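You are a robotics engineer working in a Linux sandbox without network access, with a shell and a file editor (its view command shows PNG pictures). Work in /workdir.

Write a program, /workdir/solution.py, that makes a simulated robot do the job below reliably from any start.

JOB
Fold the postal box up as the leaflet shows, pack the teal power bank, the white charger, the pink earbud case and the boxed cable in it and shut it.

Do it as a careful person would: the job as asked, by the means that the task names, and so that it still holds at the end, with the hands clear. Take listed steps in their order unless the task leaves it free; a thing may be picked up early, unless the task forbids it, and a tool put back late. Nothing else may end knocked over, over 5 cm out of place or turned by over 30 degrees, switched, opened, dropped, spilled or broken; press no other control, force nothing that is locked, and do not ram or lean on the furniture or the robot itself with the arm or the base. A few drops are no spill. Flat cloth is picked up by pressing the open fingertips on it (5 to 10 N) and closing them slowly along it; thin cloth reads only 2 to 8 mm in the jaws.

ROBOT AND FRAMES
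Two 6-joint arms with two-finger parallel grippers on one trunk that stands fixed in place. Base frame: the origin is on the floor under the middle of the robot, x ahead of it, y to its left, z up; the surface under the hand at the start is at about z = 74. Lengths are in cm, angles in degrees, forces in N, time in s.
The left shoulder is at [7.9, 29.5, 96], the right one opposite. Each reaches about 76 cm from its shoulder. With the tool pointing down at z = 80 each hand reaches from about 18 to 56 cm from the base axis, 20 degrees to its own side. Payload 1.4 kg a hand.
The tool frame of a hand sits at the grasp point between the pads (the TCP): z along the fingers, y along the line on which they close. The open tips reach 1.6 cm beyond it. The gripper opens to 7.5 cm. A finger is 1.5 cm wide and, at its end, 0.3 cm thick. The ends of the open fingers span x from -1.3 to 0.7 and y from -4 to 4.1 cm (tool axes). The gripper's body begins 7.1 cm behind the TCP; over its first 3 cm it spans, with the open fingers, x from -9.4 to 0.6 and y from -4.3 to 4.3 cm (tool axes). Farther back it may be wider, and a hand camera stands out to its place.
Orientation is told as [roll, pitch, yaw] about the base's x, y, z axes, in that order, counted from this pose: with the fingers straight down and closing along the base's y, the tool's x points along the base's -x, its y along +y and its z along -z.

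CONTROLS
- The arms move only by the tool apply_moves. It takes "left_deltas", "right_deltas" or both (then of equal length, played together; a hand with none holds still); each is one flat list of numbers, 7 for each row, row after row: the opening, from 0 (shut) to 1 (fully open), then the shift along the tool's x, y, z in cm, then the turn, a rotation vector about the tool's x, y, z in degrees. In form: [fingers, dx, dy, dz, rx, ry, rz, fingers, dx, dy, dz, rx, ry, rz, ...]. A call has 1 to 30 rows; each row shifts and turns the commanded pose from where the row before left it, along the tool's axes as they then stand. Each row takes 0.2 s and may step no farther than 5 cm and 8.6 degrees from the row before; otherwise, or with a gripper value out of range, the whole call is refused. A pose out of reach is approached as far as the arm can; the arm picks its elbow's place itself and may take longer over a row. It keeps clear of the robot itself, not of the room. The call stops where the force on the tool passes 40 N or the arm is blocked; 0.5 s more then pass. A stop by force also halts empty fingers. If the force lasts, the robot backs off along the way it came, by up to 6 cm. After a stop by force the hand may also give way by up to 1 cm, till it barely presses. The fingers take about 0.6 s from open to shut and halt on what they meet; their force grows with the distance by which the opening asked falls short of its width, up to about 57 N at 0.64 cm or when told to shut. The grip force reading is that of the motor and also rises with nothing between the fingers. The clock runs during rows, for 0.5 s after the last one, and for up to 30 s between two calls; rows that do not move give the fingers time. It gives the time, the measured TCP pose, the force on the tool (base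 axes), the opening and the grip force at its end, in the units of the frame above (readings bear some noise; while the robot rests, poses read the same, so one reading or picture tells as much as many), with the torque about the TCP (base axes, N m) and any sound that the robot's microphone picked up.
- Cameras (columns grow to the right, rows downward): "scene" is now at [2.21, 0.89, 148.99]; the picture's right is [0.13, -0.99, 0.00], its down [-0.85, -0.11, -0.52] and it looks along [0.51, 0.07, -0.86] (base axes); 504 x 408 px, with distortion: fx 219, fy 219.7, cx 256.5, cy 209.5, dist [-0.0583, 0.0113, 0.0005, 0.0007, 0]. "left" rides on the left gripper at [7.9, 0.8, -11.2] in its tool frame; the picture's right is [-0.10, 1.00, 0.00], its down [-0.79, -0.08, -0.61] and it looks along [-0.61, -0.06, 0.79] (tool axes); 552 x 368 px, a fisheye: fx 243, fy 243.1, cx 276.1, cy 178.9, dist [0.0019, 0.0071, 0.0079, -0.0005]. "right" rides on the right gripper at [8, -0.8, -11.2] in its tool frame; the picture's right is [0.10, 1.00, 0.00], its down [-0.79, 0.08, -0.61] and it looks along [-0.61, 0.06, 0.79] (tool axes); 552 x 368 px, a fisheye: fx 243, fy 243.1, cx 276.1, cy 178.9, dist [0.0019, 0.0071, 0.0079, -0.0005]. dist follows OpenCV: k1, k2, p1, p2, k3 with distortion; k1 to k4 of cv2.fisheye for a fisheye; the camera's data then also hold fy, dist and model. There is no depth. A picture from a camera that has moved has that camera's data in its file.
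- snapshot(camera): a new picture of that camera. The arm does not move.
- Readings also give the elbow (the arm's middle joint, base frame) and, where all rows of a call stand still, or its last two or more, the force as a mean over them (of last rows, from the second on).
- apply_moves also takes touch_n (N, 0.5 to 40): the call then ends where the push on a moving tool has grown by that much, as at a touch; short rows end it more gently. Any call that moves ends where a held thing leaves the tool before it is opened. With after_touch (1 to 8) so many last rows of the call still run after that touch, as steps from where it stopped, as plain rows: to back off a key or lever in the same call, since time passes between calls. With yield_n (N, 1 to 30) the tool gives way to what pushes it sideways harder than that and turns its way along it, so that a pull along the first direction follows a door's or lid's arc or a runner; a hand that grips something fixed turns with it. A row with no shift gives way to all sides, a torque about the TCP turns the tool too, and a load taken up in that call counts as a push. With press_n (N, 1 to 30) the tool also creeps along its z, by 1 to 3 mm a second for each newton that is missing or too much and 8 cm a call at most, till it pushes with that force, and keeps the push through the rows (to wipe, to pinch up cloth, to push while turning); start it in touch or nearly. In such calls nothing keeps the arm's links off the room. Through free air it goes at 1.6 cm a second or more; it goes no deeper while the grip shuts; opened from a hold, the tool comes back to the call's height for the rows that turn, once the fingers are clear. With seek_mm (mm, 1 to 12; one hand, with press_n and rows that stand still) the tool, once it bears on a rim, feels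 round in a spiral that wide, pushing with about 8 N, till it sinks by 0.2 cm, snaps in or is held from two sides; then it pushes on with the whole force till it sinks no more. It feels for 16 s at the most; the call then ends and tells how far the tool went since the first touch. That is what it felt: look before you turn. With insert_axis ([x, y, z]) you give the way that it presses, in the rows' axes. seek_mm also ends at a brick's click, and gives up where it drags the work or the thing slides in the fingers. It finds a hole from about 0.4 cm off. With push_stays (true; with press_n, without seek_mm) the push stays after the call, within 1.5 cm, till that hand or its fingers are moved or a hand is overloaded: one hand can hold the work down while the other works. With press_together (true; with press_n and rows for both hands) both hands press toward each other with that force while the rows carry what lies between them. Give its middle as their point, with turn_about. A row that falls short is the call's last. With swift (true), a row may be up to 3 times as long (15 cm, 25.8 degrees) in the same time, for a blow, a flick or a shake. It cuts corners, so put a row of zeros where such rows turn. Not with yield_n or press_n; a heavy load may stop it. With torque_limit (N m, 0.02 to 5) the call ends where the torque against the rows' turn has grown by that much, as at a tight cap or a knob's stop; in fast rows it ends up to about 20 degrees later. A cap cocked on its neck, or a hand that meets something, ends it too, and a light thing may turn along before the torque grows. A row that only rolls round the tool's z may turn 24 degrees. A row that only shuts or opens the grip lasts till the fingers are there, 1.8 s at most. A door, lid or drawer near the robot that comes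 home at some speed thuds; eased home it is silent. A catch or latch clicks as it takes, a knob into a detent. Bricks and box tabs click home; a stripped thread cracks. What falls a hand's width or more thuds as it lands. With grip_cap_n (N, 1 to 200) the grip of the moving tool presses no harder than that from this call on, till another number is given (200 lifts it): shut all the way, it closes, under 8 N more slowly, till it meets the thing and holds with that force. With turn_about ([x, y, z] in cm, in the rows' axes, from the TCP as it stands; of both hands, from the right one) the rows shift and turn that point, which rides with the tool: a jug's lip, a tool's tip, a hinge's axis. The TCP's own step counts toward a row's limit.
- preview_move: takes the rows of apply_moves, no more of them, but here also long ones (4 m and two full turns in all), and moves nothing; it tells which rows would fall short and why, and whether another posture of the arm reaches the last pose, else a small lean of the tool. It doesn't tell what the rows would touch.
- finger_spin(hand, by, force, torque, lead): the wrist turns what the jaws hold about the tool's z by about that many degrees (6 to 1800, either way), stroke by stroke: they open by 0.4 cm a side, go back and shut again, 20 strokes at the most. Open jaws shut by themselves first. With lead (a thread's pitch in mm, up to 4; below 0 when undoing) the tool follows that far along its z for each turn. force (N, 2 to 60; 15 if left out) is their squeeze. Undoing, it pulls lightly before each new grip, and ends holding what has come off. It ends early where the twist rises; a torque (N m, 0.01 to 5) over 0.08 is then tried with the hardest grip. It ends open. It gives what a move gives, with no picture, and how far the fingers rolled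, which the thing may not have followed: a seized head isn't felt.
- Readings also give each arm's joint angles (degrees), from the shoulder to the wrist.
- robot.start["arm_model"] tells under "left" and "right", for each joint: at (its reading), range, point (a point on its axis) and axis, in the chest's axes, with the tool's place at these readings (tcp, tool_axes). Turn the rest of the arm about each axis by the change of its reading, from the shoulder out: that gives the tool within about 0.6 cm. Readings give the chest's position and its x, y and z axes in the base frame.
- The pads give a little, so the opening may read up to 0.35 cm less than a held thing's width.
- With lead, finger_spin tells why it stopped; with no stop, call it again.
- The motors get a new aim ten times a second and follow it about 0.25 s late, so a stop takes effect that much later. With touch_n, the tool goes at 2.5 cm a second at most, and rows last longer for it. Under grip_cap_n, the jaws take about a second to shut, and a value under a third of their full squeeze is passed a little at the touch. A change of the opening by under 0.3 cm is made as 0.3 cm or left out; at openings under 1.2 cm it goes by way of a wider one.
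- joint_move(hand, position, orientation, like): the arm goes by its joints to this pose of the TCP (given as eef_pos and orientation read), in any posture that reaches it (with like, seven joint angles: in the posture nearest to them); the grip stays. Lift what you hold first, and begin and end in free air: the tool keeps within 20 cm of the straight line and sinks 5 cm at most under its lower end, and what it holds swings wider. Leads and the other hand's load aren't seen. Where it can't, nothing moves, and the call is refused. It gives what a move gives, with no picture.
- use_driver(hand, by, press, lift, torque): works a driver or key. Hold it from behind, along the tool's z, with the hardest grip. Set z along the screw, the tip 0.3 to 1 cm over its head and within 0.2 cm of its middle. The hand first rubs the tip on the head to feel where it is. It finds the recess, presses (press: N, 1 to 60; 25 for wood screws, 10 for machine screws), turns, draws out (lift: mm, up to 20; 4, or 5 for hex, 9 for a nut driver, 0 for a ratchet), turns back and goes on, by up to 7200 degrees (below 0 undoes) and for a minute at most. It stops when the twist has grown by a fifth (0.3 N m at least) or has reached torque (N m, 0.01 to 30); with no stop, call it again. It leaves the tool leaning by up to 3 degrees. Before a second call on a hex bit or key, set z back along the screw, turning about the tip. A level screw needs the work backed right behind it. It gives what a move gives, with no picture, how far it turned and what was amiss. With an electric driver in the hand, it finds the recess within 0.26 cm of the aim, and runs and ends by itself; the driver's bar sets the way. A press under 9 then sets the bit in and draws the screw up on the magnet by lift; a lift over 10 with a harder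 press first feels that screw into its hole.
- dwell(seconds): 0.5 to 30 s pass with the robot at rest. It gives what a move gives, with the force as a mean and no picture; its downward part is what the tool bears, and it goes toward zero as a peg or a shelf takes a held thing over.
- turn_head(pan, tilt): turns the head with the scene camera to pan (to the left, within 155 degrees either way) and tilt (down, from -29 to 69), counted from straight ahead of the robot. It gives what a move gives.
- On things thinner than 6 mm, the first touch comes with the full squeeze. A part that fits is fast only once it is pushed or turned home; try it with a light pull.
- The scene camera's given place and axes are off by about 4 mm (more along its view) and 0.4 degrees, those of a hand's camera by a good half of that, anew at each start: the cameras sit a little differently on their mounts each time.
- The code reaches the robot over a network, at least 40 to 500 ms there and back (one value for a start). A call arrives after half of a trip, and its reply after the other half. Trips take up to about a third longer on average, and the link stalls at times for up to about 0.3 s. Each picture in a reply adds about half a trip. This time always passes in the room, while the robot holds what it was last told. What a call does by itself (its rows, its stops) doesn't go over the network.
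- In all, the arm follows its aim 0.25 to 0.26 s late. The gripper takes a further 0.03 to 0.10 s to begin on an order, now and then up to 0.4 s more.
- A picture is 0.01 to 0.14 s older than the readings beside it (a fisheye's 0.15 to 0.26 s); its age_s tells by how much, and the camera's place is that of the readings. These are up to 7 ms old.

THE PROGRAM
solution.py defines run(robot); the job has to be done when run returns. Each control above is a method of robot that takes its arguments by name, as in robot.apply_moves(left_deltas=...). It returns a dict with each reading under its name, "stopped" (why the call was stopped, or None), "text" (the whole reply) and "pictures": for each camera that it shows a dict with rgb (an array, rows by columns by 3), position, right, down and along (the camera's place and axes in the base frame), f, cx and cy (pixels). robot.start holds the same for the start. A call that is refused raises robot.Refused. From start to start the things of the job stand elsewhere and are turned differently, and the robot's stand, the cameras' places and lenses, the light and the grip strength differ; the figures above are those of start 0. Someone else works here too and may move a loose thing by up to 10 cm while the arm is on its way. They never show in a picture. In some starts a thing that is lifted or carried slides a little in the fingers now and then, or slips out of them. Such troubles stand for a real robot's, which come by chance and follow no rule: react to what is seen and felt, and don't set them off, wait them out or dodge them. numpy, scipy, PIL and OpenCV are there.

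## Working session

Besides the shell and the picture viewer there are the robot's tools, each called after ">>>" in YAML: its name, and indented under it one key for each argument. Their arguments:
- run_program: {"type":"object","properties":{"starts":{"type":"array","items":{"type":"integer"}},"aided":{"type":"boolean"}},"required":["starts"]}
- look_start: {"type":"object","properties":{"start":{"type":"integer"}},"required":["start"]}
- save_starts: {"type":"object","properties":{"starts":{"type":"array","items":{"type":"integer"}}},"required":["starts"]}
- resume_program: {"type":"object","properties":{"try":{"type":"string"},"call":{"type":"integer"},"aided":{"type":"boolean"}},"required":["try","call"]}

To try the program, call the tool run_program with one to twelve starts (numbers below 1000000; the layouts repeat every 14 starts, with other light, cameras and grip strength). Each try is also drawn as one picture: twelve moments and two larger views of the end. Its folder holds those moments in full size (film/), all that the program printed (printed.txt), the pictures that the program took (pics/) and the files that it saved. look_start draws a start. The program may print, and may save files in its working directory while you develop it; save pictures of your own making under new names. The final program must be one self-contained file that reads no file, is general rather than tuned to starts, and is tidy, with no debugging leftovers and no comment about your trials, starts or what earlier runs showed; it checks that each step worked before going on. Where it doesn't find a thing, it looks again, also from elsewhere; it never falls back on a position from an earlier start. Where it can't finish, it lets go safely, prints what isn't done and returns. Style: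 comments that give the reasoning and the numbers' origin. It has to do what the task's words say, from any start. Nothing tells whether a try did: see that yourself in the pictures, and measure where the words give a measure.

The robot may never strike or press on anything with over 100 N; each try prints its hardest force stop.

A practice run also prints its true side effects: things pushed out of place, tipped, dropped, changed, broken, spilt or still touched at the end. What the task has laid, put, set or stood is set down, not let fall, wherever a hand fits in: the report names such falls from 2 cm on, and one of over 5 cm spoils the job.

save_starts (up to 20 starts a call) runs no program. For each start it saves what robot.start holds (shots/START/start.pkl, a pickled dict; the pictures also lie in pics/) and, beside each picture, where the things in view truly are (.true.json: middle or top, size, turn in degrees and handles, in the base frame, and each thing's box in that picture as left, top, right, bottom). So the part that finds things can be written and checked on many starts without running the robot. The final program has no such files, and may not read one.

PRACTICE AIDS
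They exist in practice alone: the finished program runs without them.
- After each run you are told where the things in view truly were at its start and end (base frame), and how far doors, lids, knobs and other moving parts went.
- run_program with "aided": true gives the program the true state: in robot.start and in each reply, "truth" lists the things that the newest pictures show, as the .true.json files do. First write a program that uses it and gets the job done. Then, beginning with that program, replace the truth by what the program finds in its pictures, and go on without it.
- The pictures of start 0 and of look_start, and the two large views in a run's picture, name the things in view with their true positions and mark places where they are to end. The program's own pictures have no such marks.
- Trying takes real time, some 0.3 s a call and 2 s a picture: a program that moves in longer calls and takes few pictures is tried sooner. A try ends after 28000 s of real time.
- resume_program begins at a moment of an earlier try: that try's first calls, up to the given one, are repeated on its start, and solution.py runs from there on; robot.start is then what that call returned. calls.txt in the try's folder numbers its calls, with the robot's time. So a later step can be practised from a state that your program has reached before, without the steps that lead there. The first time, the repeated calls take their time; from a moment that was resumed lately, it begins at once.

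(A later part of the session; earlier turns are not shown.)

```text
[stock@798] teal in 
[stock@820] 
[shut@823] ajar 7/87,86,91 ajar -0/88,95,85 END 899 90,88,95,85,90,89?
The box is folded, packed and shut.

start 57: the program ran to its end; ended at 1110 s after 883 calls; force stops 0; side effects: none; picture: runs/114_start57/film.png
truly, at the start (base frame, cm): postal box middle [35.1, -6.6, 74.1], turned -164.0 degrees; teal power bank middle [55.1, 28.7, 75.7], turned -170.0 degrees; postal box inside top [35.2, -6.7, 74.3], turned -164.0 degrees; white charger middle [47.3, 27.3, 75.7], turned -170.0 degrees; pink earbud case middle [40.0, 26.1, 75.7], turned -170.0 degrees; boxed cable middle [32.1, 24.8, 75.6], turned -170.0 degrees; work tray middle [43.4, 27.1, 74.3], turned -170.0 degrees; postal box right front ear middle [20.9, 1.1, 74.1], turned to -0.0 degrees (shut 90.0, open 0.0); postal box front wall middle [32.1, 4.1, 74.1], turned to -0.0 degrees (shut 90.0, open 0.0); postal box right side middle [24.0, -9.7, 74.1], turned to 0.0 degrees (shut 90.0, open 0.0); postal box wall top middle [31.4, 6.7, 74.1], turned to -0.0 degrees (shut 90.0, open 0.0); postal box inner wall middle [30.6, 9.3, 74.1], turned to 0.0 degrees (shut 90.0, open 0.0); postal box right back ear middle [27.0, -20.3, 74.1], turned to 0.0 degrees (shut 90.0, open 0.0); postal box back wall middle [38.1, -17.2, 74.1], turned to -0.0 degrees (shut 90.0, open 0.0); postal box left front ear middle [43.2, 7.4, 74.1], turned to -0.0 degrees (shut 90.0, open 0.0); postal box left side middle [46.3, -3.4, 74.1], turned to 0.0 degrees (shut 90.0, open 0.0)
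truly, at the end (base frame, cm): postal box middle [39.2, -4.9, 74.1], turned 180.0 degrees; postal box inside top [39.2, -5.1, 74.3], turned 180.0 degrees; work tray middle [43.4, 27.1, 74.3], turned -170.0 degrees; postal box right back ear middle [32.7, -13.3, 76.6], turned to 89.4 degrees (shut 90.0, open 0.0); postal box back wall middle [39.2, -13.7, 76.6], turned to 87.7 degrees (shut 90.0, open 0.0); postal box right lid wing middle [30.5, -5.4, 76.7], turned to 89.2 degrees (shut 90.0, open 0.0); postal box right side middle [30.0, -4.9, 76.6], turned to 89.6 degrees (shut 90.0, open 0.0); postal box lid middle [39.2, -5.6, 78.6], turned to 94.6 degrees (shut 90.0, open 0.0)
truly, parts that move: postal box right front ear turns from 90 (shut) to 0 (open) degrees: -0 at the start, -4.7 to 123.9 on the way, 89.6 at the end; postal box front wall turns from 90 (shut) to 0 (open) degrees: -0 at the start, -0 to 90.6 on the way, 89.6 at the end; postal box right side turns from 90 (shut) to 0 (open) degrees: 0 at the start, 0 to 136.8 on the way, 89.6 at the end; postal box wall top turns from 90 (shut) to 0 (open) degrees: -0 at the start, -0.1 to 94 on the way, 76.2 at the end; postal box inner wall turns from 90 (shut) to 0 (open) degrees: 0 at the start, -0.1 to 109.8 on the way, 102.7 at the end; postal box right back ear turns from 90 (shut) to 0 (open) degrees: 0 at the start, -4.6 to 169.3 on the way, 89.4 at the end; postal box back wall turns from 90 (shut) to 0 (open) degrees: -0 at the start, -0.4 to 90.7 on the way, 87.7 at the end; postal box left front ear turns from 90 (shut) to 0 (open) degrees: -0 at the start, -0 to 119 on the way, 89.6 at the end

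[ns@7] 7/9 8/10 9/10 22/24 39/38 69/70 78/79 80/80 
[fs@230] 9/8 14/14 27/27 38/38 71/70 75/74 
[bring@414] p 
[fe@433] 63/64,86 73/60,66 
[bring@451] 
[front@461] clicks 2 92/90,80,99 
[fbe@508] 50/51 86/88 
[nbe@544] 52/51 91/90 
[back@580] 36,6/35,6 
[fw@598] 90/89 
[nw@613] 95/90 
[tuck@630] 53/51 
[stock@649] boxe in 
[stock@671] pink in 
[stock@693] whit in 
[stock@719] teal in 
[stock@743] 
[shut@746] ajar 40/80,60,53 ajar 4/87,90,89 ajar 1/88,95,89? END 883 90,88,95,89?,89,89?
The box is folded, packed and shut.

start 58: the program ran to its end; ended at 1317 s after 821 calls; force stops 0; side effects: none; picture: runs/114_start58/film.png
truly, at the start (base frame, cm): postal box middle [35.9, -11.2, 74.1], turned -159.0 degrees; teal power bank middle [39.8, 27.6, 75.7], turned -26.0 degrees; postal box inside top [36.0, -11.4, 74.3], turned -159.0 degrees; white charger middle [47.0, 24.1, 75.7], turned -26.0 degrees; pink earbud case middle [53.6, 20.8, 75.7], turned -26.0 degrees; boxed cable middle [60.8, 17.3, 75.6], turned -26.0 degrees; postal box right front ear middle [21.0, -5.0, 74.1], turned to -0.0 degrees (shut 90.0, open 0.0); postal box front wall middle [31.8, -0.9, 74.1], turned to -0.0 degrees (shut 90.0, open 0.0); postal box wall top middle [30.8, 1.6, 74.1], turned to -0.0 degrees (shut 90.0, open 0.0); postal box right side middle [25.1, -15.4, 74.1], turned to 0.0 degrees (shut 90.0, open 0.0); postal box inner wall middle [29.9, 4.1, 74.1], turned to 0.0 degrees (shut 90.0, open 0.0); postal box left front ear middle [42.5, 3.5, 74.1], turned to -0.0 degrees (shut 90.0, open 0.0); postal box left side middle [46.7, -7.0, 74.1], turned to 0.0 degrees (shut 90.0, open 0.0); postal box right back ear middle [29.2, -25.7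, 74.1], turned to 0.0 degrees (shut 90.0, open 0.0); postal box back wall middle [40.0, -21.5, 74.1], turned to -0.0 degrees (shut 90.0, open 0.0); postal box left back ear middle [50.7, -17.3, 74.1], turned to 0.0 degrees (shut 90.0, open 0.0)
truly, at the end (base frame, cm): postal box inside top [39.2, -6.2, 74.3], turned 178.0 degrees; postal box right back ear middle [32.5, -14.2, 76.6], turned to 89.5 degrees (shut 90.0, open 0.0); postal box back wall middle [38.9, -14.8, 76.6], turned to 87.5 degrees (shut 90.0, open 0.0); work tray middle [50.2, 22.0, 74.3], turned -26.0 degrees; postal box right lid wing middle [30.5, -6.2, 76.7], turned to 89.5 degrees (shut 90.0, open 0.0); postal box right side middle [30.1, -5.7, 76.6], turned to 89.8 degrees (shut 90.0, open 0.0); postal box lid middle [39.2, -6.8, 78.6], turned to 94.8 degrees (shut 90.0, open 0.0)
truly, parts that move: postal box right front ear turns from 90 (shut) to 0 (open) degrees: -0 at the start, -1.5 to 126 on the way, 89.6 at the end; postal box front wall turns from 90 (shut) to 0 (open) degrees: -0 at the start, -0 to 90.6 on the way, 89.5 at the end; postal box wall top turns from 90 (shut) to 0 (open) degrees: -0 at the start, -0 to 98.4 on the way, 81.9 at the end; postal box right side turns from 90 (shut) to 0 (open) degrees: 0 at the start, 0 to 135 on the way, 89.8 at the end; postal box inner wall turns from 90 (shut) to 0 (open) degrees: 0 at the start, 0 to 109.2 on the way, 97.1 at the end; postal box left front ear turns from 90 (shut) to 0 (open) degrees: -0 at the start, -0 to 120.9 on the way, 89.6 at the end; postal box left side turns from 90 (shut) to 0 (open) degrees: 0 at the start, 0 to 131.7 on the way, 89.6 at the end; postal box right back ear turns from 90 (shut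) to 0 (open) degrees: 0 at the start, -1.5 to 171.3 on the way, 89.5 at the end

[ns@7] 3/4 9/12 25/28 38/40 71/72 77/78 
[fs@181] 5/4 15/15 28/26 44/40 73/71 78/77 
[bring@348] p 
[fe@367] 64/64,87 63/63,70 
[bring@384] 
[front@394] clicks 2 92/90,81,98 
[fbe@429] 50/52 88/91 
[nbe@463] 50/51 90/90 
[back@498] 39,7/38,7 
[fw@516] 87/86 
[nw@532] 92/90 
[tuck@548] 50/49 
[stock@567] teal in 
[stock@591] whit in 
[stock@614] pink in 
[stock@636] boxe hook 
[stock@650] boxe hook 
[stock@665] boxe hook 
[stock@677] boxe hook 
[stock@694] boxe hook 
[stock@710] boxe in 
[stock@733] 
[shut@736] ajar 6/87,88,90 ajar -0/88,95,86? END 821 90,88,95,86?,90,87?
The box is folded, packed and shut.

start 59: the program ran to its end; ended at 1077 s after 789 calls; force stops 0; side effects: none; picture: runs/114_start59/film.png
truly, at the start (base frame, cm): postal box middle [48.0, -6.6, 74.1], turned -178.0 degrees; teal power bank middle [50.2, 21.2, 75.7], turned 24.0 degrees; postal box inside top [48.0, -6.8, 74.3], turned -178.0 degrees; white charger middle [57.5, 24.5, 75.7], turned 24.0 degrees; pink earbud case middle [64.3, 27.4, 75.7], turned 24.0 degrees; boxed cable middle [71.6, 30.6, 75.6], turned 24.0 degrees; postal box right side middle [36.5, -7.0, 74.1], turned to 0.0 degrees (shut 90.0, open 0.0); postal box right front ear middle [36.1, 4.2, 74.1], turned to -0.0 degrees (shut 90.0, open 0.0); postal box right back ear middle [36.8, -18.0, 74.1], turned to 0.0 degrees (shut 90.0, open 0.0); postal box front wall middle [47.7, 4.4, 74.1], turned to -0.0 degrees (shut 90.0, open 0.0); postal box wall top middle [47.6, 7.2, 74.1], turned to -0.0 degrees (shut 90.0, open 0.0); postal box inner wall middle [47.5, 9.9, 74.1], turned to 0.0 degrees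 (shut 90.0, open 0.0); postal box back wall middle [48.4, -17.7, 74.1], turned to -0.0 degrees (shut 90.0, open 0.0); work tray middle [61.2, 25.6, 74.3], turned 24.0 degrees; postal box right lid wing middle [38.1, -28.9, 74.1], turned to 0.0 degrees (shut 90.0, open 0.0); postal box left side middle [59.6, -6.3, 74.1], turned to 0.0 degrees (shut 90.0, open 0.0)
truly, at the end (base frame, cm): postal box inside top [38.5, -5.6, 74.3], turned 180.0 degrees; postal box back wall middle [38.5, -14.2, 76.6], turned to 87.5 degrees (shut 90.0, open 0.0); postal box right lid wing middle [29.8, -5.9, 76.7], turned to 87.8 degrees (shut 90.0, open 0.0); postal box right side middle [29.4, -5.4, 76.6], turned to 89.7 degrees (shut 90.0, open 0.0); postal box lid middle [38.5, -6.1, 78.6], turned to 94.8 degrees (shut 90.0, open 0.0)
truly, parts that move: postal box right side turns from 90 (shut) to 0 (open) degrees: 0 at the start, 0 to 134.8 on the way, 89.7 at the end; postal box right front ear turns from 90 (shut) to 0 (open) degrees: -0 at the start, -1 to 131.1 on the way, 89.6 at the end; postal box right back ear turns from 90 (shut) to 0 (open) degrees: 0 at the start, -1 to 169.5 on the way, 89.4 at the end; postal box front wall turns from 90 (shut) to 0 (open) degrees: -0 at the start, -0 to 90.6 on the way, 89.5 at the end; postal box wall top turns from 90 (shut) to 0 (open) degrees: -0 at the start, -0.1 to 98.5 on the way, 79.7 at the end; postal box inner wall turns from 90 (shut) to 0 (open) degrees: 0 at the start, 0 to 109.5 on the way, 99.3 at the end; postal box back wall turns from 90 (shut) to 0 (open) degrees: -0 at the start, -0.4 to 90.6 on the way, 87.5 at the end; postal box right lid wing turns from 90 (shut) to 0 (open) degrees: 0 at the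 start, 0 to 161.4 on the way, 87.8 at the end

[ns@7] 10/11 18/18 19/20 38/38 70/72 76/78 
[fs@203] 13/12 31/27 39/36 71/70 78/77 
[bring@346] p 
[fe@365] 58/58,86 67/68,86 73/61,70 
[bring@388] 
[front@398] clicks 2 92/90,81,98 
[fbe@445] 49/51 88/90 
[nbe@482] 51/51 88/89 
[back@518] 37,7/37,7 
[fw@536] 88/87 
[nw@551] 90/88 
[tuck@567] 51/50 
[stock@587] teal in 
[stock@609] whit in 
[stock@633] pink hook 
[stock@646] pink in 
[stock@668] boxe hook 
[stock@682] boxe in 
[stock@704] 
[shut@709] ajar 2/87,91,88 ajar 0/88,95,88? END 789 90,88,95,88?,88,87?
The box is folded, packed and shut.

start 60: the program ran to its end; ended at 1276 s after 806 calls; force stops 0; side effects: none; picture: runs/114_start60/film.png
truly, at the start (base frame, cm): postal box middle [44.1, -13.5, 74.1], turned 174.0 degrees; teal power bank middle [61.0, 15.6, 75.7], turned 169.0 degrees; postal box inside top [44.1, -13.7, 74.3], turned 174.0 degrees; white charger middle [53.1, 17.0, 75.7], turned 169.0 degrees; pink earbud case middle [45.9, 18.5, 75.7], turned 169.0 degrees; boxed cable middle [38.0, 20.1, 75.6], turned 169.0 degrees; work tray middle [49.5, 18.2, 74.3], turned 169.0 degrees; postal box right front ear middle [33.8, -1.1, 74.1], turned to -0.0 degrees (shut 90.0, open 0.0); postal box right side middle [32.6, -12.3, 74.1], turned to 0.0 degrees (shut 90.0, open 0.0); postal box inner wall middle [45.8, 2.9, 74.1], turned to 0.0 degrees (shut 90.0, open 0.0); postal box wall top middle [45.5, 0.2, 74.1], turned to -0.0 degrees (shut 90.0, open 0.0); postal box front wall middle [45.3, -2.5, 74.1], turned to -0.0 degrees (shut 90.0, open 0.0); postal box right back ear middle [31.5, -23.3, 74.1], turned to 0.0 degrees (shut 90.0, open 0.0); postal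 box back wall middle [42.9, -24.6, 74.1], turned to -0.0 degrees (shut 90.0, open 0.0); postal box left front ear middle [56.8, -3.6, 74.1], turned to -0.0 degrees (shut 90.0, open 0.0); postal box right lid wing middle [31.3, -34.3, 74.1], turned to 0.0 degrees (shut 90.0, open 0.0)
truly, at the end (base frame, cm): postal box inside top [39.1, -6.1, 74.3], turned -180.0 degrees; postal box right back ear middle [32.6, -14.3, 76.6], turned to 89.4 degrees (shut 90.0, open 0.0); postal box back wall middle [39.1, -14.7, 76.6], turned to 87.5 degrees (shut 90.0, open 0.0); postal box right lid wing middle [30.3, -6.4, 76.8], turned to 87.8 degrees (shut 90.0, open 0.0); postal box right side middle [29.9, -5.9, 76.6], turned to 89.6 degrees (shut 90.0, open 0.0); postal box lid middle [39.1, -6.6, 78.6], turned to 94.8 degrees (shut 90.0, open 0.0); work tray middle [49.5, 18.2, 74.3], turned 169.0 degrees
truly, parts that move: postal box right front ear turns from 90 (shut) to 0 (open) degrees: -0 at the start, -2 to 125.1 on the way, 89.6 at the end; postal box right side turns from 90 (shut) to 0 (open) degrees: 0 at the start, 0 to 135.4 on the way, 89.6 at the end; postal box inner wall turns from 90 (shut) to 0 (open) degrees: 0 at the start, -0.1 to 109.9 on the way, 99.4 at the end; postal box wall top turns from 90 (shut) to 0 (open) degrees: -0 at the start, -0.1 to 97.3 on the way, 79.6 at the end; postal box front wall turns from 90 (shut) to 0 (open) degrees: -0 at the start, -0 to 90.6 on the way, 89.5 at the end; postal box right back ear turns from 90 (shut) to 0 (open) degrees: 0 at the start, -2 to 169.9 on the way, 89.4 at the end; postal box back wall turns from 90 (shut) to 0 (open) degrees: -0 at the start, -0.9 to 90.6 on the way, 87.5 at the end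; postal box left front ear turns from 90 (shut) to 0 (open) degrees: -0 at the start, -2.3 to 125.1 on the way, 89.6 at the end

[ns@7] 6/9 8/10 8/10 12/12 36/36 72/75 75/78 
[fs@228] 3/3 4/4 21/17 39/34 71/72 77/78 
[bring@380] p 
[fe@399] 64/63,84 65/65,71 
[bring@416] 
[front@426] clicks 2 92/90,81,98 
[fbe@472] 50/52 87/89 
[nbe@508] 50/52 89/89 
[back@544] 38,7/39,6 
[fw@562] 91/89 
[nw@578] 89/88 
[tuck@594] 54/52 
[stock@614] boxe in 
[stock@636] pink in 
[stock@659] whit in 
[stock@682] teal hook 
[stock@694] teal in 
[stock@716] 
[shut@719] ajar 1/87,94,86 ajar -2/88,95,85 END 806 90,88,95,85,88,88?
The box is folded, packed and shut.

start 61: the program ran to its end; ended at 1206 s after 887 calls; force stops 0; side effects: none; picture: runs/114_start61/film.png
truly, at the start (base frame, cm): postal box middle [49.1, -19.6, 74.1], turned 158.0 degrees; teal power bank middle [57.5, 8.3, 75.7], turned 148.0 degrees; postal box inside top [49.1, -19.7, 74.3], turned 158.0 degrees; white charger middle [50.6, 12.5, 75.7], turned 148.0 degrees; pink earbud case middle [44.4, 16.5, 75.7], turned 148.0 degrees; boxed cable middle [37.7, 20.8, 75.6], turned 148.0 degrees; postal box right side middle [38.4, -15.2, 74.1], turned to 0.0 degrees (shut 90.0, open 0.0); postal box right front ear middle [42.6, -4.8, 74.1], turned to -0.0 degrees (shut 90.0, open 0.0); work tray middle [47.7, 14.9, 74.3], turned 148.0 degrees; postal box right back ear middle [34.3, -25.5, 74.1], turned to 0.0 degrees (shut 90.0, open 0.0); postal box front wall middle [53.3, -9.3, 74.1], turned to -0.0 degrees (shut 90.0, open 0.0); postal box wall top middle [54.3, -6.7, 74.1], turned to -0.0 degrees (shut 90.0, open 0.0); postal box inner wall middle [55.3, -4.2, 74.1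], turned to 0.0 degrees (shut 90.0, open 0.0); postal box back wall middle [45.0, -29.8, 74.1], turned to -0.0 degrees (shut 90.0, open 0.0); postal box right lid wing middle [31.1, -36.0, 74.1], turned to 0.0 degrees (shut 90.0, open 0.0); postal box left side middle [59.9, -23.9, 74.1], turned to 0.0 degrees (shut 90.0, open 0.0)
truly, at the end (base frame, cm): postal box inside top [39.5, -5.0, 74.3], turned 179.0 degrees; postal box right back ear middle [32.9, -13.1, 76.6], turned to 90.2 degrees (shut 90.0, open 0.0); postal box back wall middle [39.3, -13.6, 76.6], turned to 87.7 degrees (shut 90.0, open 0.0); postal box right lid wing middle [30.7, -5.2, 76.8], turned to 89.1 degrees (shut 90.0, open 0.0); postal box right side middle [30.3, -4.7, 76.6], turned to 89.6 degrees (shut 90.0, open 0.0); postal box lid middle [39.5, -5.6, 78.6], turned to 94.6 degrees (shut 90.0, open 0.0); work tray middle [47.7, 14.9, 74.3], turned 148.0 degrees
truly, parts that move: postal box right side turns from 90 (shut) to 0 (open) degrees: 0 at the start, 0 to 130.8 on the way, 89.6 at the end; postal box right front ear turns from 90 (shut) to 0 (open) degrees: -0 at the start, -0.4 to 121.3 on the way, 89.6 at the end; postal box right back ear turns from 90 (shut) to 0 (open) degrees: 0 at the start, -0.3 to 170.8 on the way, 90.2 at the end; postal box front wall turns from 90 (shut) to 0 (open) degrees: -0 at the start, -0 to 90.6 on the way, 89.6 at the end; postal box wall top turns from 90 (shut) to 0 (open) degrees: -0 at the start, -0.1 to 97.5 on the way, 76.4 at the end; postal box inner wall turns from 90 (shut) to 0 (open) degrees: 0 at the start, 0 to 106.8 on the way, 102.5 at the end; postal box back wall turns from 90 (shut) to 0 (open) degrees: -0 at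 the start, -0.2 to 90.5 on the way, 87.7 at the end; postal box right lid wing turns from 90 (shut) to 0 (open) degrees: 0 at the start, 0 to 165.2 on the way, 89.1 at the end

[ns@7] 6/9 8/10 7/10 8/11 7/10 8/11 9/12 23/27 39/39 74/73 73/73 
[fs@280] 7/7 27/21 40/35 68/70 76/75 76/76 
[bring@447] p 
[fe@466] 61/61,86 64/64,86 61/59,70 76/66,68 
[bring@497] 
[front@507] clicks 2 92/90,80,99 
[fbe@543] 50/51 87/88 
[nbe@580] 51/51 88/89 
[back@617] 37,7/37,7 
[fw@635] 88/86 
[nw@651] 93/89 
[tuck@667] 48/49 
[stock@687] boxe in 
[stock@708] pink in 
[stock@731] whit in 
[stock@753] teal hook 
[stock@769] teal in 
[stock@803] 
[shut@806] ajar 5/87,88,90 ajar -1/88,95,89? END 887 90,88,95,89?,89,87?
The box is folded, packed and shut.

start 62: the program ran to its end; ended at 1912 s after 1132 calls; force stops 0; side effects: return box roll is still touched; return box lid is still touched; picture: runs/114_start62/film.png
truly, at the start (base frame, cm): postal box middle [45.8, -15.0, 74.1], turned -178.0 degrees; teal power bank middle [52.9, 14.8, 75.7], turned 5.0 degrees; postal box inside top [45.8, -15.2, 74.3], turned -178.0 degrees; white charger middle [60.8, 15.6, 75.7], turned 5.0 degrees; pink earbud case middle [68.2, 16.1, 75.7], turned 5.0 degrees; boxed cable middle [76.2, 16.8, 75.6], turned 5.0 degrees; postal box right side middle [34.2, -15.5, 74.1], turned to 0.0 degrees (shut 90.0, open 0.0); postal box right front ear middle [33.8, -4.3, 74.1], turned to -0.0 degrees (shut 90.0, open 0.0); postal box right back ear middle [34.7, -26.5, 74.1], turned to 0.0 degrees (shut 90.0, open 0.0); postal box front wall middle [45.4, -4.0, 74.1], turned to -0.0 degrees (shut 90.0, open 0.0); postal box wall top middle [45.2, -1.2, 74.1], turned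 to -0.0 degrees (shut 90.0, open 0.0); postal box inner wall middle [45.1, 1.5, 74.1], turned to 0.0 degrees (shut 90.0, open 0.0); postal box back wall middle [46.2, -26.1, 74.1], turned to -0.0 degrees (shut 90.0, open 0.0); postal box right lid wing middle [36.1, -37.4, 74.1], turned to 0.0 degrees (shut 90.0, open 0.0); postal box left side middle [57.3, -14.6, 74.1], turned to 0.0 degrees (shut 90.0, open 0.0); postal box left front ear middle [56.9, -3.4, 74.1], turned to -0.0 degrees (shut 90.0, open 0.0)
truly, at the end (base frame, cm): postal box middle [39.7, -0.8, 74.1], turned 177.0 degrees; teal power bank middle [42.5, -3.9, 75.3], turned 86.0 degrees; postal box inside top [39.7, -1.0, 74.3], turned 177.0 degrees; white charger middle [34.0, -1.7, 75.3], turned -13.0 degrees; pink earbud case middle [36.2, 3.9, 75.3], turned 85.0 degrees; boxed cable middle [43.7, 2.8, 75.2], turned 86.0 degrees; postal box wall top middle [40.1, 7.5, 79.0], turned to 80.9 degrees (shut 90.0, open 0.0); postal box inner wall middle [40.1, 7.2, 76.7], turned to 98.1 degrees (shut 90.0, open 0.0); postal box front wall middle [40.1, 7.9, 76.6], turned to 89.5 degrees (shut 90.0, open 0.0); postal box back wall middle [39.3, -9.4, 76.6], turned to 90.6 degrees (shut 90.0, open 0.0); postal box right front ear middle [33.8, 7.8, 76.6], turned to 89.6 degrees (shut 90.0, open 0.0); postal box left back ear middle [45.8, -9.3, 76.6], turned to 92.2 degrees (shut 90.0, open 0.0); postal box right back ear middle [32.9, -8.7, 76.6], turned to 92.2 degrees (shut 90.0, open 0.0); postal box lid middle [39.6, -4.0, 85.1], turned to 40.9 degrees (shut 90.0, open 0.0); postal box lid flap middle [39.9, 3.3, 91.0], turned to 51.9 degrees (shut 90.0, open 0.0); postal box right side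 middle [30.5, -0.4, 76.6], turned to 89.3 degrees (shut 90.0, open 0.0)
truly, parts that move: postal box right side turns from 90 (shut) to 0 (open) degrees: 0 at the start, 0 to 135.3 on the way, 89.3 at the end; postal box right front ear turns from 90 (shut) to 0 (open) degrees: -0 at the start, -1.8 to 127.2 on the way, 89.6 at the end; postal box right back ear turns from 90 (shut) to 0 (open) degrees: 0 at the start, -1.8 to 170.4 on the way, 92.2 at the end; postal box front wall turns from 90 (shut) to 0 (open) degrees: -0 at the start, -0.1 to 90.6 on the way, 89.5 at the end; postal box wall top turns from 90 (shut) to 0 (open) degrees: -0 at the start, -0.1 to 97.3 on the way, 80.9 at the end; postal box inner wall turns from 90 (shut) to 0 (open) degrees: 0 at the start, -0.1 to 108.9 on the way, 98.1 at the end; postal box back wall turns from 90 (shut) to 0 (open) degrees: -0 at the start, -1.3 to 91.4 on the way, 90.6 at the end; postal box right lid wing turns from 90 (shut) to 0 (open) degrees: 0 at the start, 0 to 160.8 on the way, 91.7 at the end

[ns@7] 8/8 9/9 35/32 67/68 70/76 74/78 
[fs@191] 4/3 9/7 10/8 11/11 14/13 20/18 34/33 73/72 77/76 
[bring@488] p 
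[fe@507] 54/54,85 61/61,85 69/70,85 67/60,70 
[bring@538] 
[front@548] STOP move pose is now the measured one clicks 2 92/90,80,99 
[fbe@595] 49/51 88/89 
[nbe@633] 50/52 89/90 
[back@669] 40,8/40,8 
[fw@687] 90/90 
[nw@703] 84/86 91/92 
[tuck@733] 54/54 
[stock@752] teal STOP travel pose is now the measured one in 
[stock@771] teal in 
[stock@798] whit hook 
[stock@817] whit in 
[stock@848] pink hook 
[stock@864] solution.py:581: RuntimeWarning: Mean of empty slice.
  quality = min(plan[inside].mean() / max(shown[inside].mean(), 0.85), 0.15 - plan[beside].mean() / max(shown[beside].mean(), 0.7))
  ret = ret.dtype.type(ret / rcount)
pink in 
[stock@889] boxe hook 
[stock@906] boxe 
[stock@918] boxe hook 
[stock@946] boxe hook 
[stock@958] boxe in 
[stock@980] 
[shut@983] 
[back@987] 32,13/27,19 <v133 0.74 3.9> Setback: the lid does not come down

[shut@1052] <v139 0.76 4.5> Setback: the lid does not come down

[shut@1097] <v145 0.73 4.7> Setback: the lid does not come down
END 1132 90,91,41,52,92?,74?

start 63: the program ran to its end; ended at 968 s after 770 calls; force stops 0; side effects: none; picture: runs/114_start63/film.png
truly, at the start (base frame, cm): postal box middle [44.7, -15.3, 74.1], turned 162.0 degrees; teal power bank middle [32.6, 18.9, 75.7], turned 9.0 degrees; postal box inside top [44.6, -15.5, 74.3], turned 162.0 degrees; white charger middle [40.5, 20.3, 75.7], turned 9.0 degrees; pink earbud case middle [47.8, 21.4, 75.7], turned 9.0 degrees; boxed cable middle [55.7, 22.7, 75.6], turned 9.0 degrees; postal box right side middle [33.7, -11.7, 74.1], turned to 0.0 degrees (shut 90.0, open 0.0); postal box right front ear middle [37.2, -1.0, 74.1], turned to -0.0 degrees (shut 90.0, open 0.0); postal box right back ear middle [30.2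, -22.1, 74.1], turned to 0.0 degrees (shut 90.0, open 0.0); postal box front wall middle [48.2, -4.8, 74.1], turned to -0.0 degrees (shut 90.0, open 0.0); postal box wall top middle [49.0, -2.2, 74.1], turned to -0.0 degrees (shut 90.0, open 0.0); postal box inner wall middle [49.9, 0.4, 74.1], turned to 0.0 degrees (shut 90.0, open 0.0); postal box back wall middle [41.2, -25.8, 74.1], turned to -0.0 degrees (shut 90.0, open 0.0); postal box right lid wing middle [27.7, -32.8, 74.1], turned to 0.0 degrees (shut 90.0, open 0.0); work tray middle [44.3, 20.4, 74.3], turned 9.0 degrees; postal box left side middle [55.7, -18.9, 74.1], turned to 0.0 degrees (shut 90.0, open 0.0)
truly, at the end (base frame, cm): postal box middle [39.1, -3.8, 74.1], turned 178.0 degrees; work tray middle [44.3, 20.4, 74.3], turned 9.0 degrees; postal box back wall middle [38.8, -12.6, 76.6], turned to 86.0 degrees (shut 90.0, open 0.0); postal box right lid wing middle [30.4, -3.8, 79.2], turned to 89.3 degrees (shut 90.0, open 0.0); postal box lid middle [39.1, -4.9, 80.9], turned to 80.0 degrees (shut 90.0, open 0.0); postal box right side middle [29.9, -3.5, 76.6], turned to 88.7 degrees (shut 90.0, open 0.0)
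truly, parts that move: postal box right side turns from 90 (shut) to 0 (open) degrees: 0 at the start, 0 to 134.2 on the way, 88.7 at the end; postal box right front ear turns from 90 (shut) to 0 (open) degrees: -0 at the start, -0.3 to 127.5 on the way, 89.6 at the end; postal box right back ear turns from 90 (shut) to 0 (open) degrees: 0 at the start, -0.2 to 172 on the way, 89.2 at the end; postal box front wall turns from 90 (shut) to 0 (open) degrees: -0 at the start, -0 to 90.6 on the way, 89.4 at the end; postal box wall top turns from 90 (shut) to 0 (open) degrees: -0 at the start, -0.1 to 97.1 on the way, 80.8 at the end; postal box inner wall turns from 90 (shut) to 0 (open) degrees: 0 at the start, 0 to 108.8 on the way, 98.2 at the end; postal box back wall turns from 90 (shut) to 0 (open) degrees: -0 at the start, -1.3 to 90.6 on the way, 86 at the end; postal box right lid wing turns from 90 (shut) to 0 (open) degrees: 0 at the start, 0 to 166.5 on the way, 89.3 at the end

[ns@7] 2/4 4/7 14/15 24/26 40/41 76/74 77/76 
[fs@197] 14/13 26/24 37/37 71/72 77/77 
[bring@343] p 
[fe@362] 61/62,85 67/66,85 62/61,70 
[bring@386] 
[front@396] clicks 2 92/90,81,98 
[fbe@430] 49/51 87/88 
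[nbe@465] 53/51 90/90 
[back@500] 34,6/35,5 
[fw@518] 92/90 
[nw@533] 91/90 
[tuck@549] 55/51 
[stock@568] teal in 
[stock@590] whit STOP shift pose is now the measured one 
[stock@606] whit in 
[stock@631] pink in 
[stock@653] boxe in 
[stock@676] 
[shut@681] ajar 14/86,80,88 <v85 0.71 2.6> ajar 1/86,80,88 END 770 89,86,80,88,89,90?
The box is folded, packed and shut.

start 64: the program ran to its end; ended at 944 s after 598 calls; force stops 3, the hardest at 58 N; side effects: none; picture: runs/114_start64/film.png
truly, at the start (base frame, cm): postal box middle [37.4, -21.5, 74.1], turned 167.0 degrees; teal power bank middle [68.8, 14.3, 75.7], turned -170.0 degrees; postal box inside top [37.3, -21.7, 74.3], turned 167.0 degrees; white charger middle [60.9, 12.8, 75.7], turned -170.0 degrees; pink earbud case middle [53.6, 11.7, 75.7], turned -170.0 degrees; boxed cable middle [45.7, 10.3, 75.6], turned -170.0 degrees; postal box right front ear middle [28.6, -8.0, 74.1], turned to -0.0 degrees (shut 90.0, open 0.0); postal box front wall middle [39.8, -10.7, 74.1], turned to -0.0 degrees (shut 90.0, open 0.0); postal box right side middle [26.1, -19.0, 74.1], turned to 0.0 degrees (shut 90.0, open 0.0); postal box wall top middle [40.4, -8.0, 74.1], turned to -0.0 degrees (shut 90.0, open 0.0); postal box inner wall middle [41.0, -5.4, 74.1], turned to -0.0 degrees (shut 90.0, open 0.0); postal box right back ear middle [23.7, -29.8, 74.1], turned to 0.0 degrees (shut 90.0, open 0.0); postal box left front ear middle [51.1, -13.1, 74.1], turned to -0.0 degrees (shut 90.0, open 0.0); postal box back wall middle [35.0, -32.3, 74.1], turned to -0.0 degrees (shut 90.0, open 0.0); postal box left side middle [48.7, -24.1, 74.1], turned to 0.0 degrees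 (shut 90.0, open 0.0); postal box left back ear middle [46.2, -34.8, 74.1], turned to 0.0 degrees (shut 90.0, open 0.0)
truly, at the end (base frame, cm): postal box middle [43.6, -20.8, 74.1], turned 155.0 degrees; teal power bank middle [68.8, 14.3, 75.7], turned -170.0 degrees; postal box inside top [43.5, -21.0, 74.3], turned 155.0 degrees; white charger middle [60.9, 12.8, 75.7], turned -170.0 degrees; pink earbud case middle [53.6, 11.7, 75.7], turned -170.0 degrees; boxed cable middle [45.7, 10.4, 75.6], turned -170.0 degrees; postal box front wall middle [47.3, -13.0, 76.6], turned to 89.5 degrees (shut 90.0, open 0.0); postal box inner wall middle [47.0, -13.6, 76.7], turned to 101.0 degrees (shut 90.0, open 0.0); postal box wall top middle [47.2, -13.3, 79.0], turned to 78.0 degrees (shut 90.0, open 0.0); postal box right side middle [35.3, -16.9, 76.6], turned to 88.7 degrees (shut 90.0, open 0.0); postal box lid flap middle [32.0, -45.5, 87.8], turned to -5.4 degrees (shut 90.0, open 0.0); postal box right lid wing middle [27.9, -33.6, 83.4], turned to 88.2 degrees (shut 90.0, open 0.0); postal box lid middle [35.4, -38.2, 81.7], turned to 5.4 degrees (shut 90.0, open 0.0); postal box right back ear middle [34.1, -25.7, 76.6], turned to 87.5 degrees (shut 90.0, open 0.0); postal box left side middle [51.9, -24.7, 76.6], turned to 89.2 degrees (shut 90.0, open 0.0); postal box back wall middle [39.0, -30.5, 75.4], turned to 32.4 degrees (shut 90.0, open 0.0)
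truly, parts that move: postal box right front ear turns from 90 (shut) to 0 (open) degrees: -0 at the start, -3.4 to 121.3 on the way, 89.6 at the end; postal box front wall turns from 90 (shut) to 0 (open) degrees: -0 at the start, -0 to 90.6 on the way, 89.5 at the end; postal box right side turns from 90 (shut) to 0 (open) degrees: 0 at the start, 0 to 136.2 on the way, 88.7 at the end; postal box wall top turns from 90 (shut) to 0 (open) degrees: -0 at the start, -0 to 96.6 on the way, 78 at the end; postal box inner wall turns from 90 (shut) to 0 (open) degrees: -0 at the start, -0 to 110.2 on the way, 101 at the end; postal box right back ear turns from 90 (shut) to 0 (open) degrees: 0 at the start, -3.4 to 167.2 on the way, 87.5 at the end; postal box left front ear turns from 90 (shut) to 0 (open) degrees: -0 at the start, -2.6 to 112.6 on the way, 89.6 at the end; postal box back wall turns from 90 (shut) to 0 (open) degrees: -0 at the start, -0.7 to 38.2 on the way, 32.4 at the end

[ns@7] 8/10 15/17 15/17 35/36 71/70 78/78 
[fs@193] 13/8 23/21 41/38 71/72 78/78 
[bring@338] p 
[fe@357] 63/63,85 63/56,73 
[bring@374] 
[front@384] clicks 2 92/90,79,100 
[fbe@426] 51/52 87/90 
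[nbe@463] 52/51 87/88 
[back@498] 38,8/39,7 
[fw@516] 90/89 
[nw@531] 93/88 
[tuck@547] STOP carry  11 (left hand): force 46 N  <v50 0.38 6.6> <v51 0.40 6.0> Setback: the box does not look as it should

[fw@570] 
[nw@570] 
[tuck@570] <v54 0.87 4.3> STOP take_front w 4 (left hand): force 47 N  STOP take_front w 3 (left hand): force 58 N  Setback: the left hand has missed the front wall

[fw@590] 
[nw@590] 
[tuck@590] <v57 0.87 2.2> Setback: the left hand has missed the front wall
END 598 90,32,5,-5,88,89

start 65: the program ran to its end; ended at 1367 s after 921 calls; force stops 1, the hardest at 40 N; side effects: none; picture: runs/114_start65/film.png
truly, at the start (base frame, cm): postal box middle [44.7, -12.9, 74.1], turned 174.0 degrees; teal power bank middle [60.9, 16.0, 75.7], turned 163.0 degrees; postal box inside top [44.7, -13.1, 74.3], turned 174.0 degrees; white charger middle [53.2, 18.3, 75.7], turned 163.0 degrees; pink earbud case middle [46.2, 20.6, 75.7], turned 163.0 degrees; boxed cable middle [38.6, 23.0, 75.6], turned 163.0 degrees; work tray middle [49.8, 19.9, 74.3], turned 163.0 degrees; postal box right side middle [33.2, -11.7, 74.1], turned to 0.0 degrees (shut 90.0, open 0.0); postal box right front ear middle [34.4, -0.5, 74.1], turned to -0.0 degrees (shut 90.0, open 0.0); postal box inner wall middle [46.5, 3.5, 74.1], turned to 0.0 degrees (shut 90.0, open 0.0); postal box right back ear middle [32.1, -22.7, 74.1], turned to 0.0 degrees (shut 90.0, open 0.0); postal box wall top middle [46.2, 0.8, 74.1], turned to -0.0 degrees (shut 90.0, open 0.0); postal box front wall middle [45.9, -1.9, 74.1], turned to -0.0 degrees (shut 90.0, open 0.0); postal box back wall middle [43.6, -23.9, 74.1], turned to -0.0 degrees (shut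 90.0, open 0.0); postal box right lid wing middle [31.9, -33.6, 74.1], turned to 0.0 degrees (shut 90.0, open 0.0); postal box left front ear middle [57.4, -2.9, 74.1], turned to -0.0 degrees (shut 90.0, open 0.0)
truly, at the end (base frame, cm): postal box back wall middle [39.0, -14.1, 76.6], turned to 87.5 degrees (shut 90.0, open 0.0); postal box right lid wing middle [30.4, -5.6, 77.0], turned to 87.9 degrees (shut 90.0, open 0.0); work tray middle [49.8, 19.9, 74.3], turned 163.0 degrees; postal box right side middle [30.1, -5.2, 76.6], turned to 90.2 degrees (shut 90.0, open 0.0); postal box lid middle [39.2, -6.0, 78.9], turned to 92.9 degrees (shut 90.0, open 0.0)
truly, parts that move: postal box right side turns from 90 (shut) to 0 (open) degrees: 0 at the start, 0 to 136 on the way, 90.2 at the end; postal box right front ear turns from 90 (shut) to 0 (open) degrees: -0 at the start, -3 to 123.2 on the way, 89.6 at the end; postal box inner wall turns from 90 (shut) to 0 (open) degrees: 0 at the start, -0.1 to 106.4 on the way, 101.8 at the end; postal box right back ear turns from 90 (shut) to 0 (open) degrees: 0 at the start, -3 to 171.7 on the way, 89.7 at the end; postal box wall top turns from 90 (shut) to 0 (open) degrees: -0 at the start, -0.1 to 96.9 on the way, 77.2 at the end; postal box front wall turns from 90 (shut) to 0 (open) degrees: -0 at the start, -0.1 to 90.6 on the way, 89.6 at the end; postal box back wall turns from 90 (shut) to 0 (open) degrees: -0 at the start, -0.4 to 90.7 on the way, 87.5 at the end; postal box right lid wing turns from 90 (shut) to 0 (open) degrees: 0 at the start, 0 to 159.5 on the way, 87.9 at the end

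[ns@7] 9/10 11/12 37/35 71/74 76/79 
[fs@178] 6/7 9/8 13/11 28/27 39/38 71/72 STOP bear  1 (right hand): force 40 N  70/72 75/77 76/78 
[bring@415] p 
[fe@434] 59/59,84 66/66,84 62/62,71 79/68,70 
[bring@466] 
[front@476] clicks 2 92/90,80,99 
[fbe@519] 50/51 89/90 
[nbe@555] 49/52 88/90 
[back@589] 37,7/37,6 
[fw@607] 87/86 
[nw@622] 88/87 
[tuck@638] 51/51 
[stock@657] boxe in 
[stock@681] pink 
[stock@697] pink in 
[stock@723] whit 
[stock@742] whit in 
[stock@768] teal hook 
[stock@793] teal in 
[stock@829] 
[shut@844] ajar 3/87,90,89 ajar 0/88,93,87 END 921 90,88,93,87,88,88
The box is folded, packed and shut.
```

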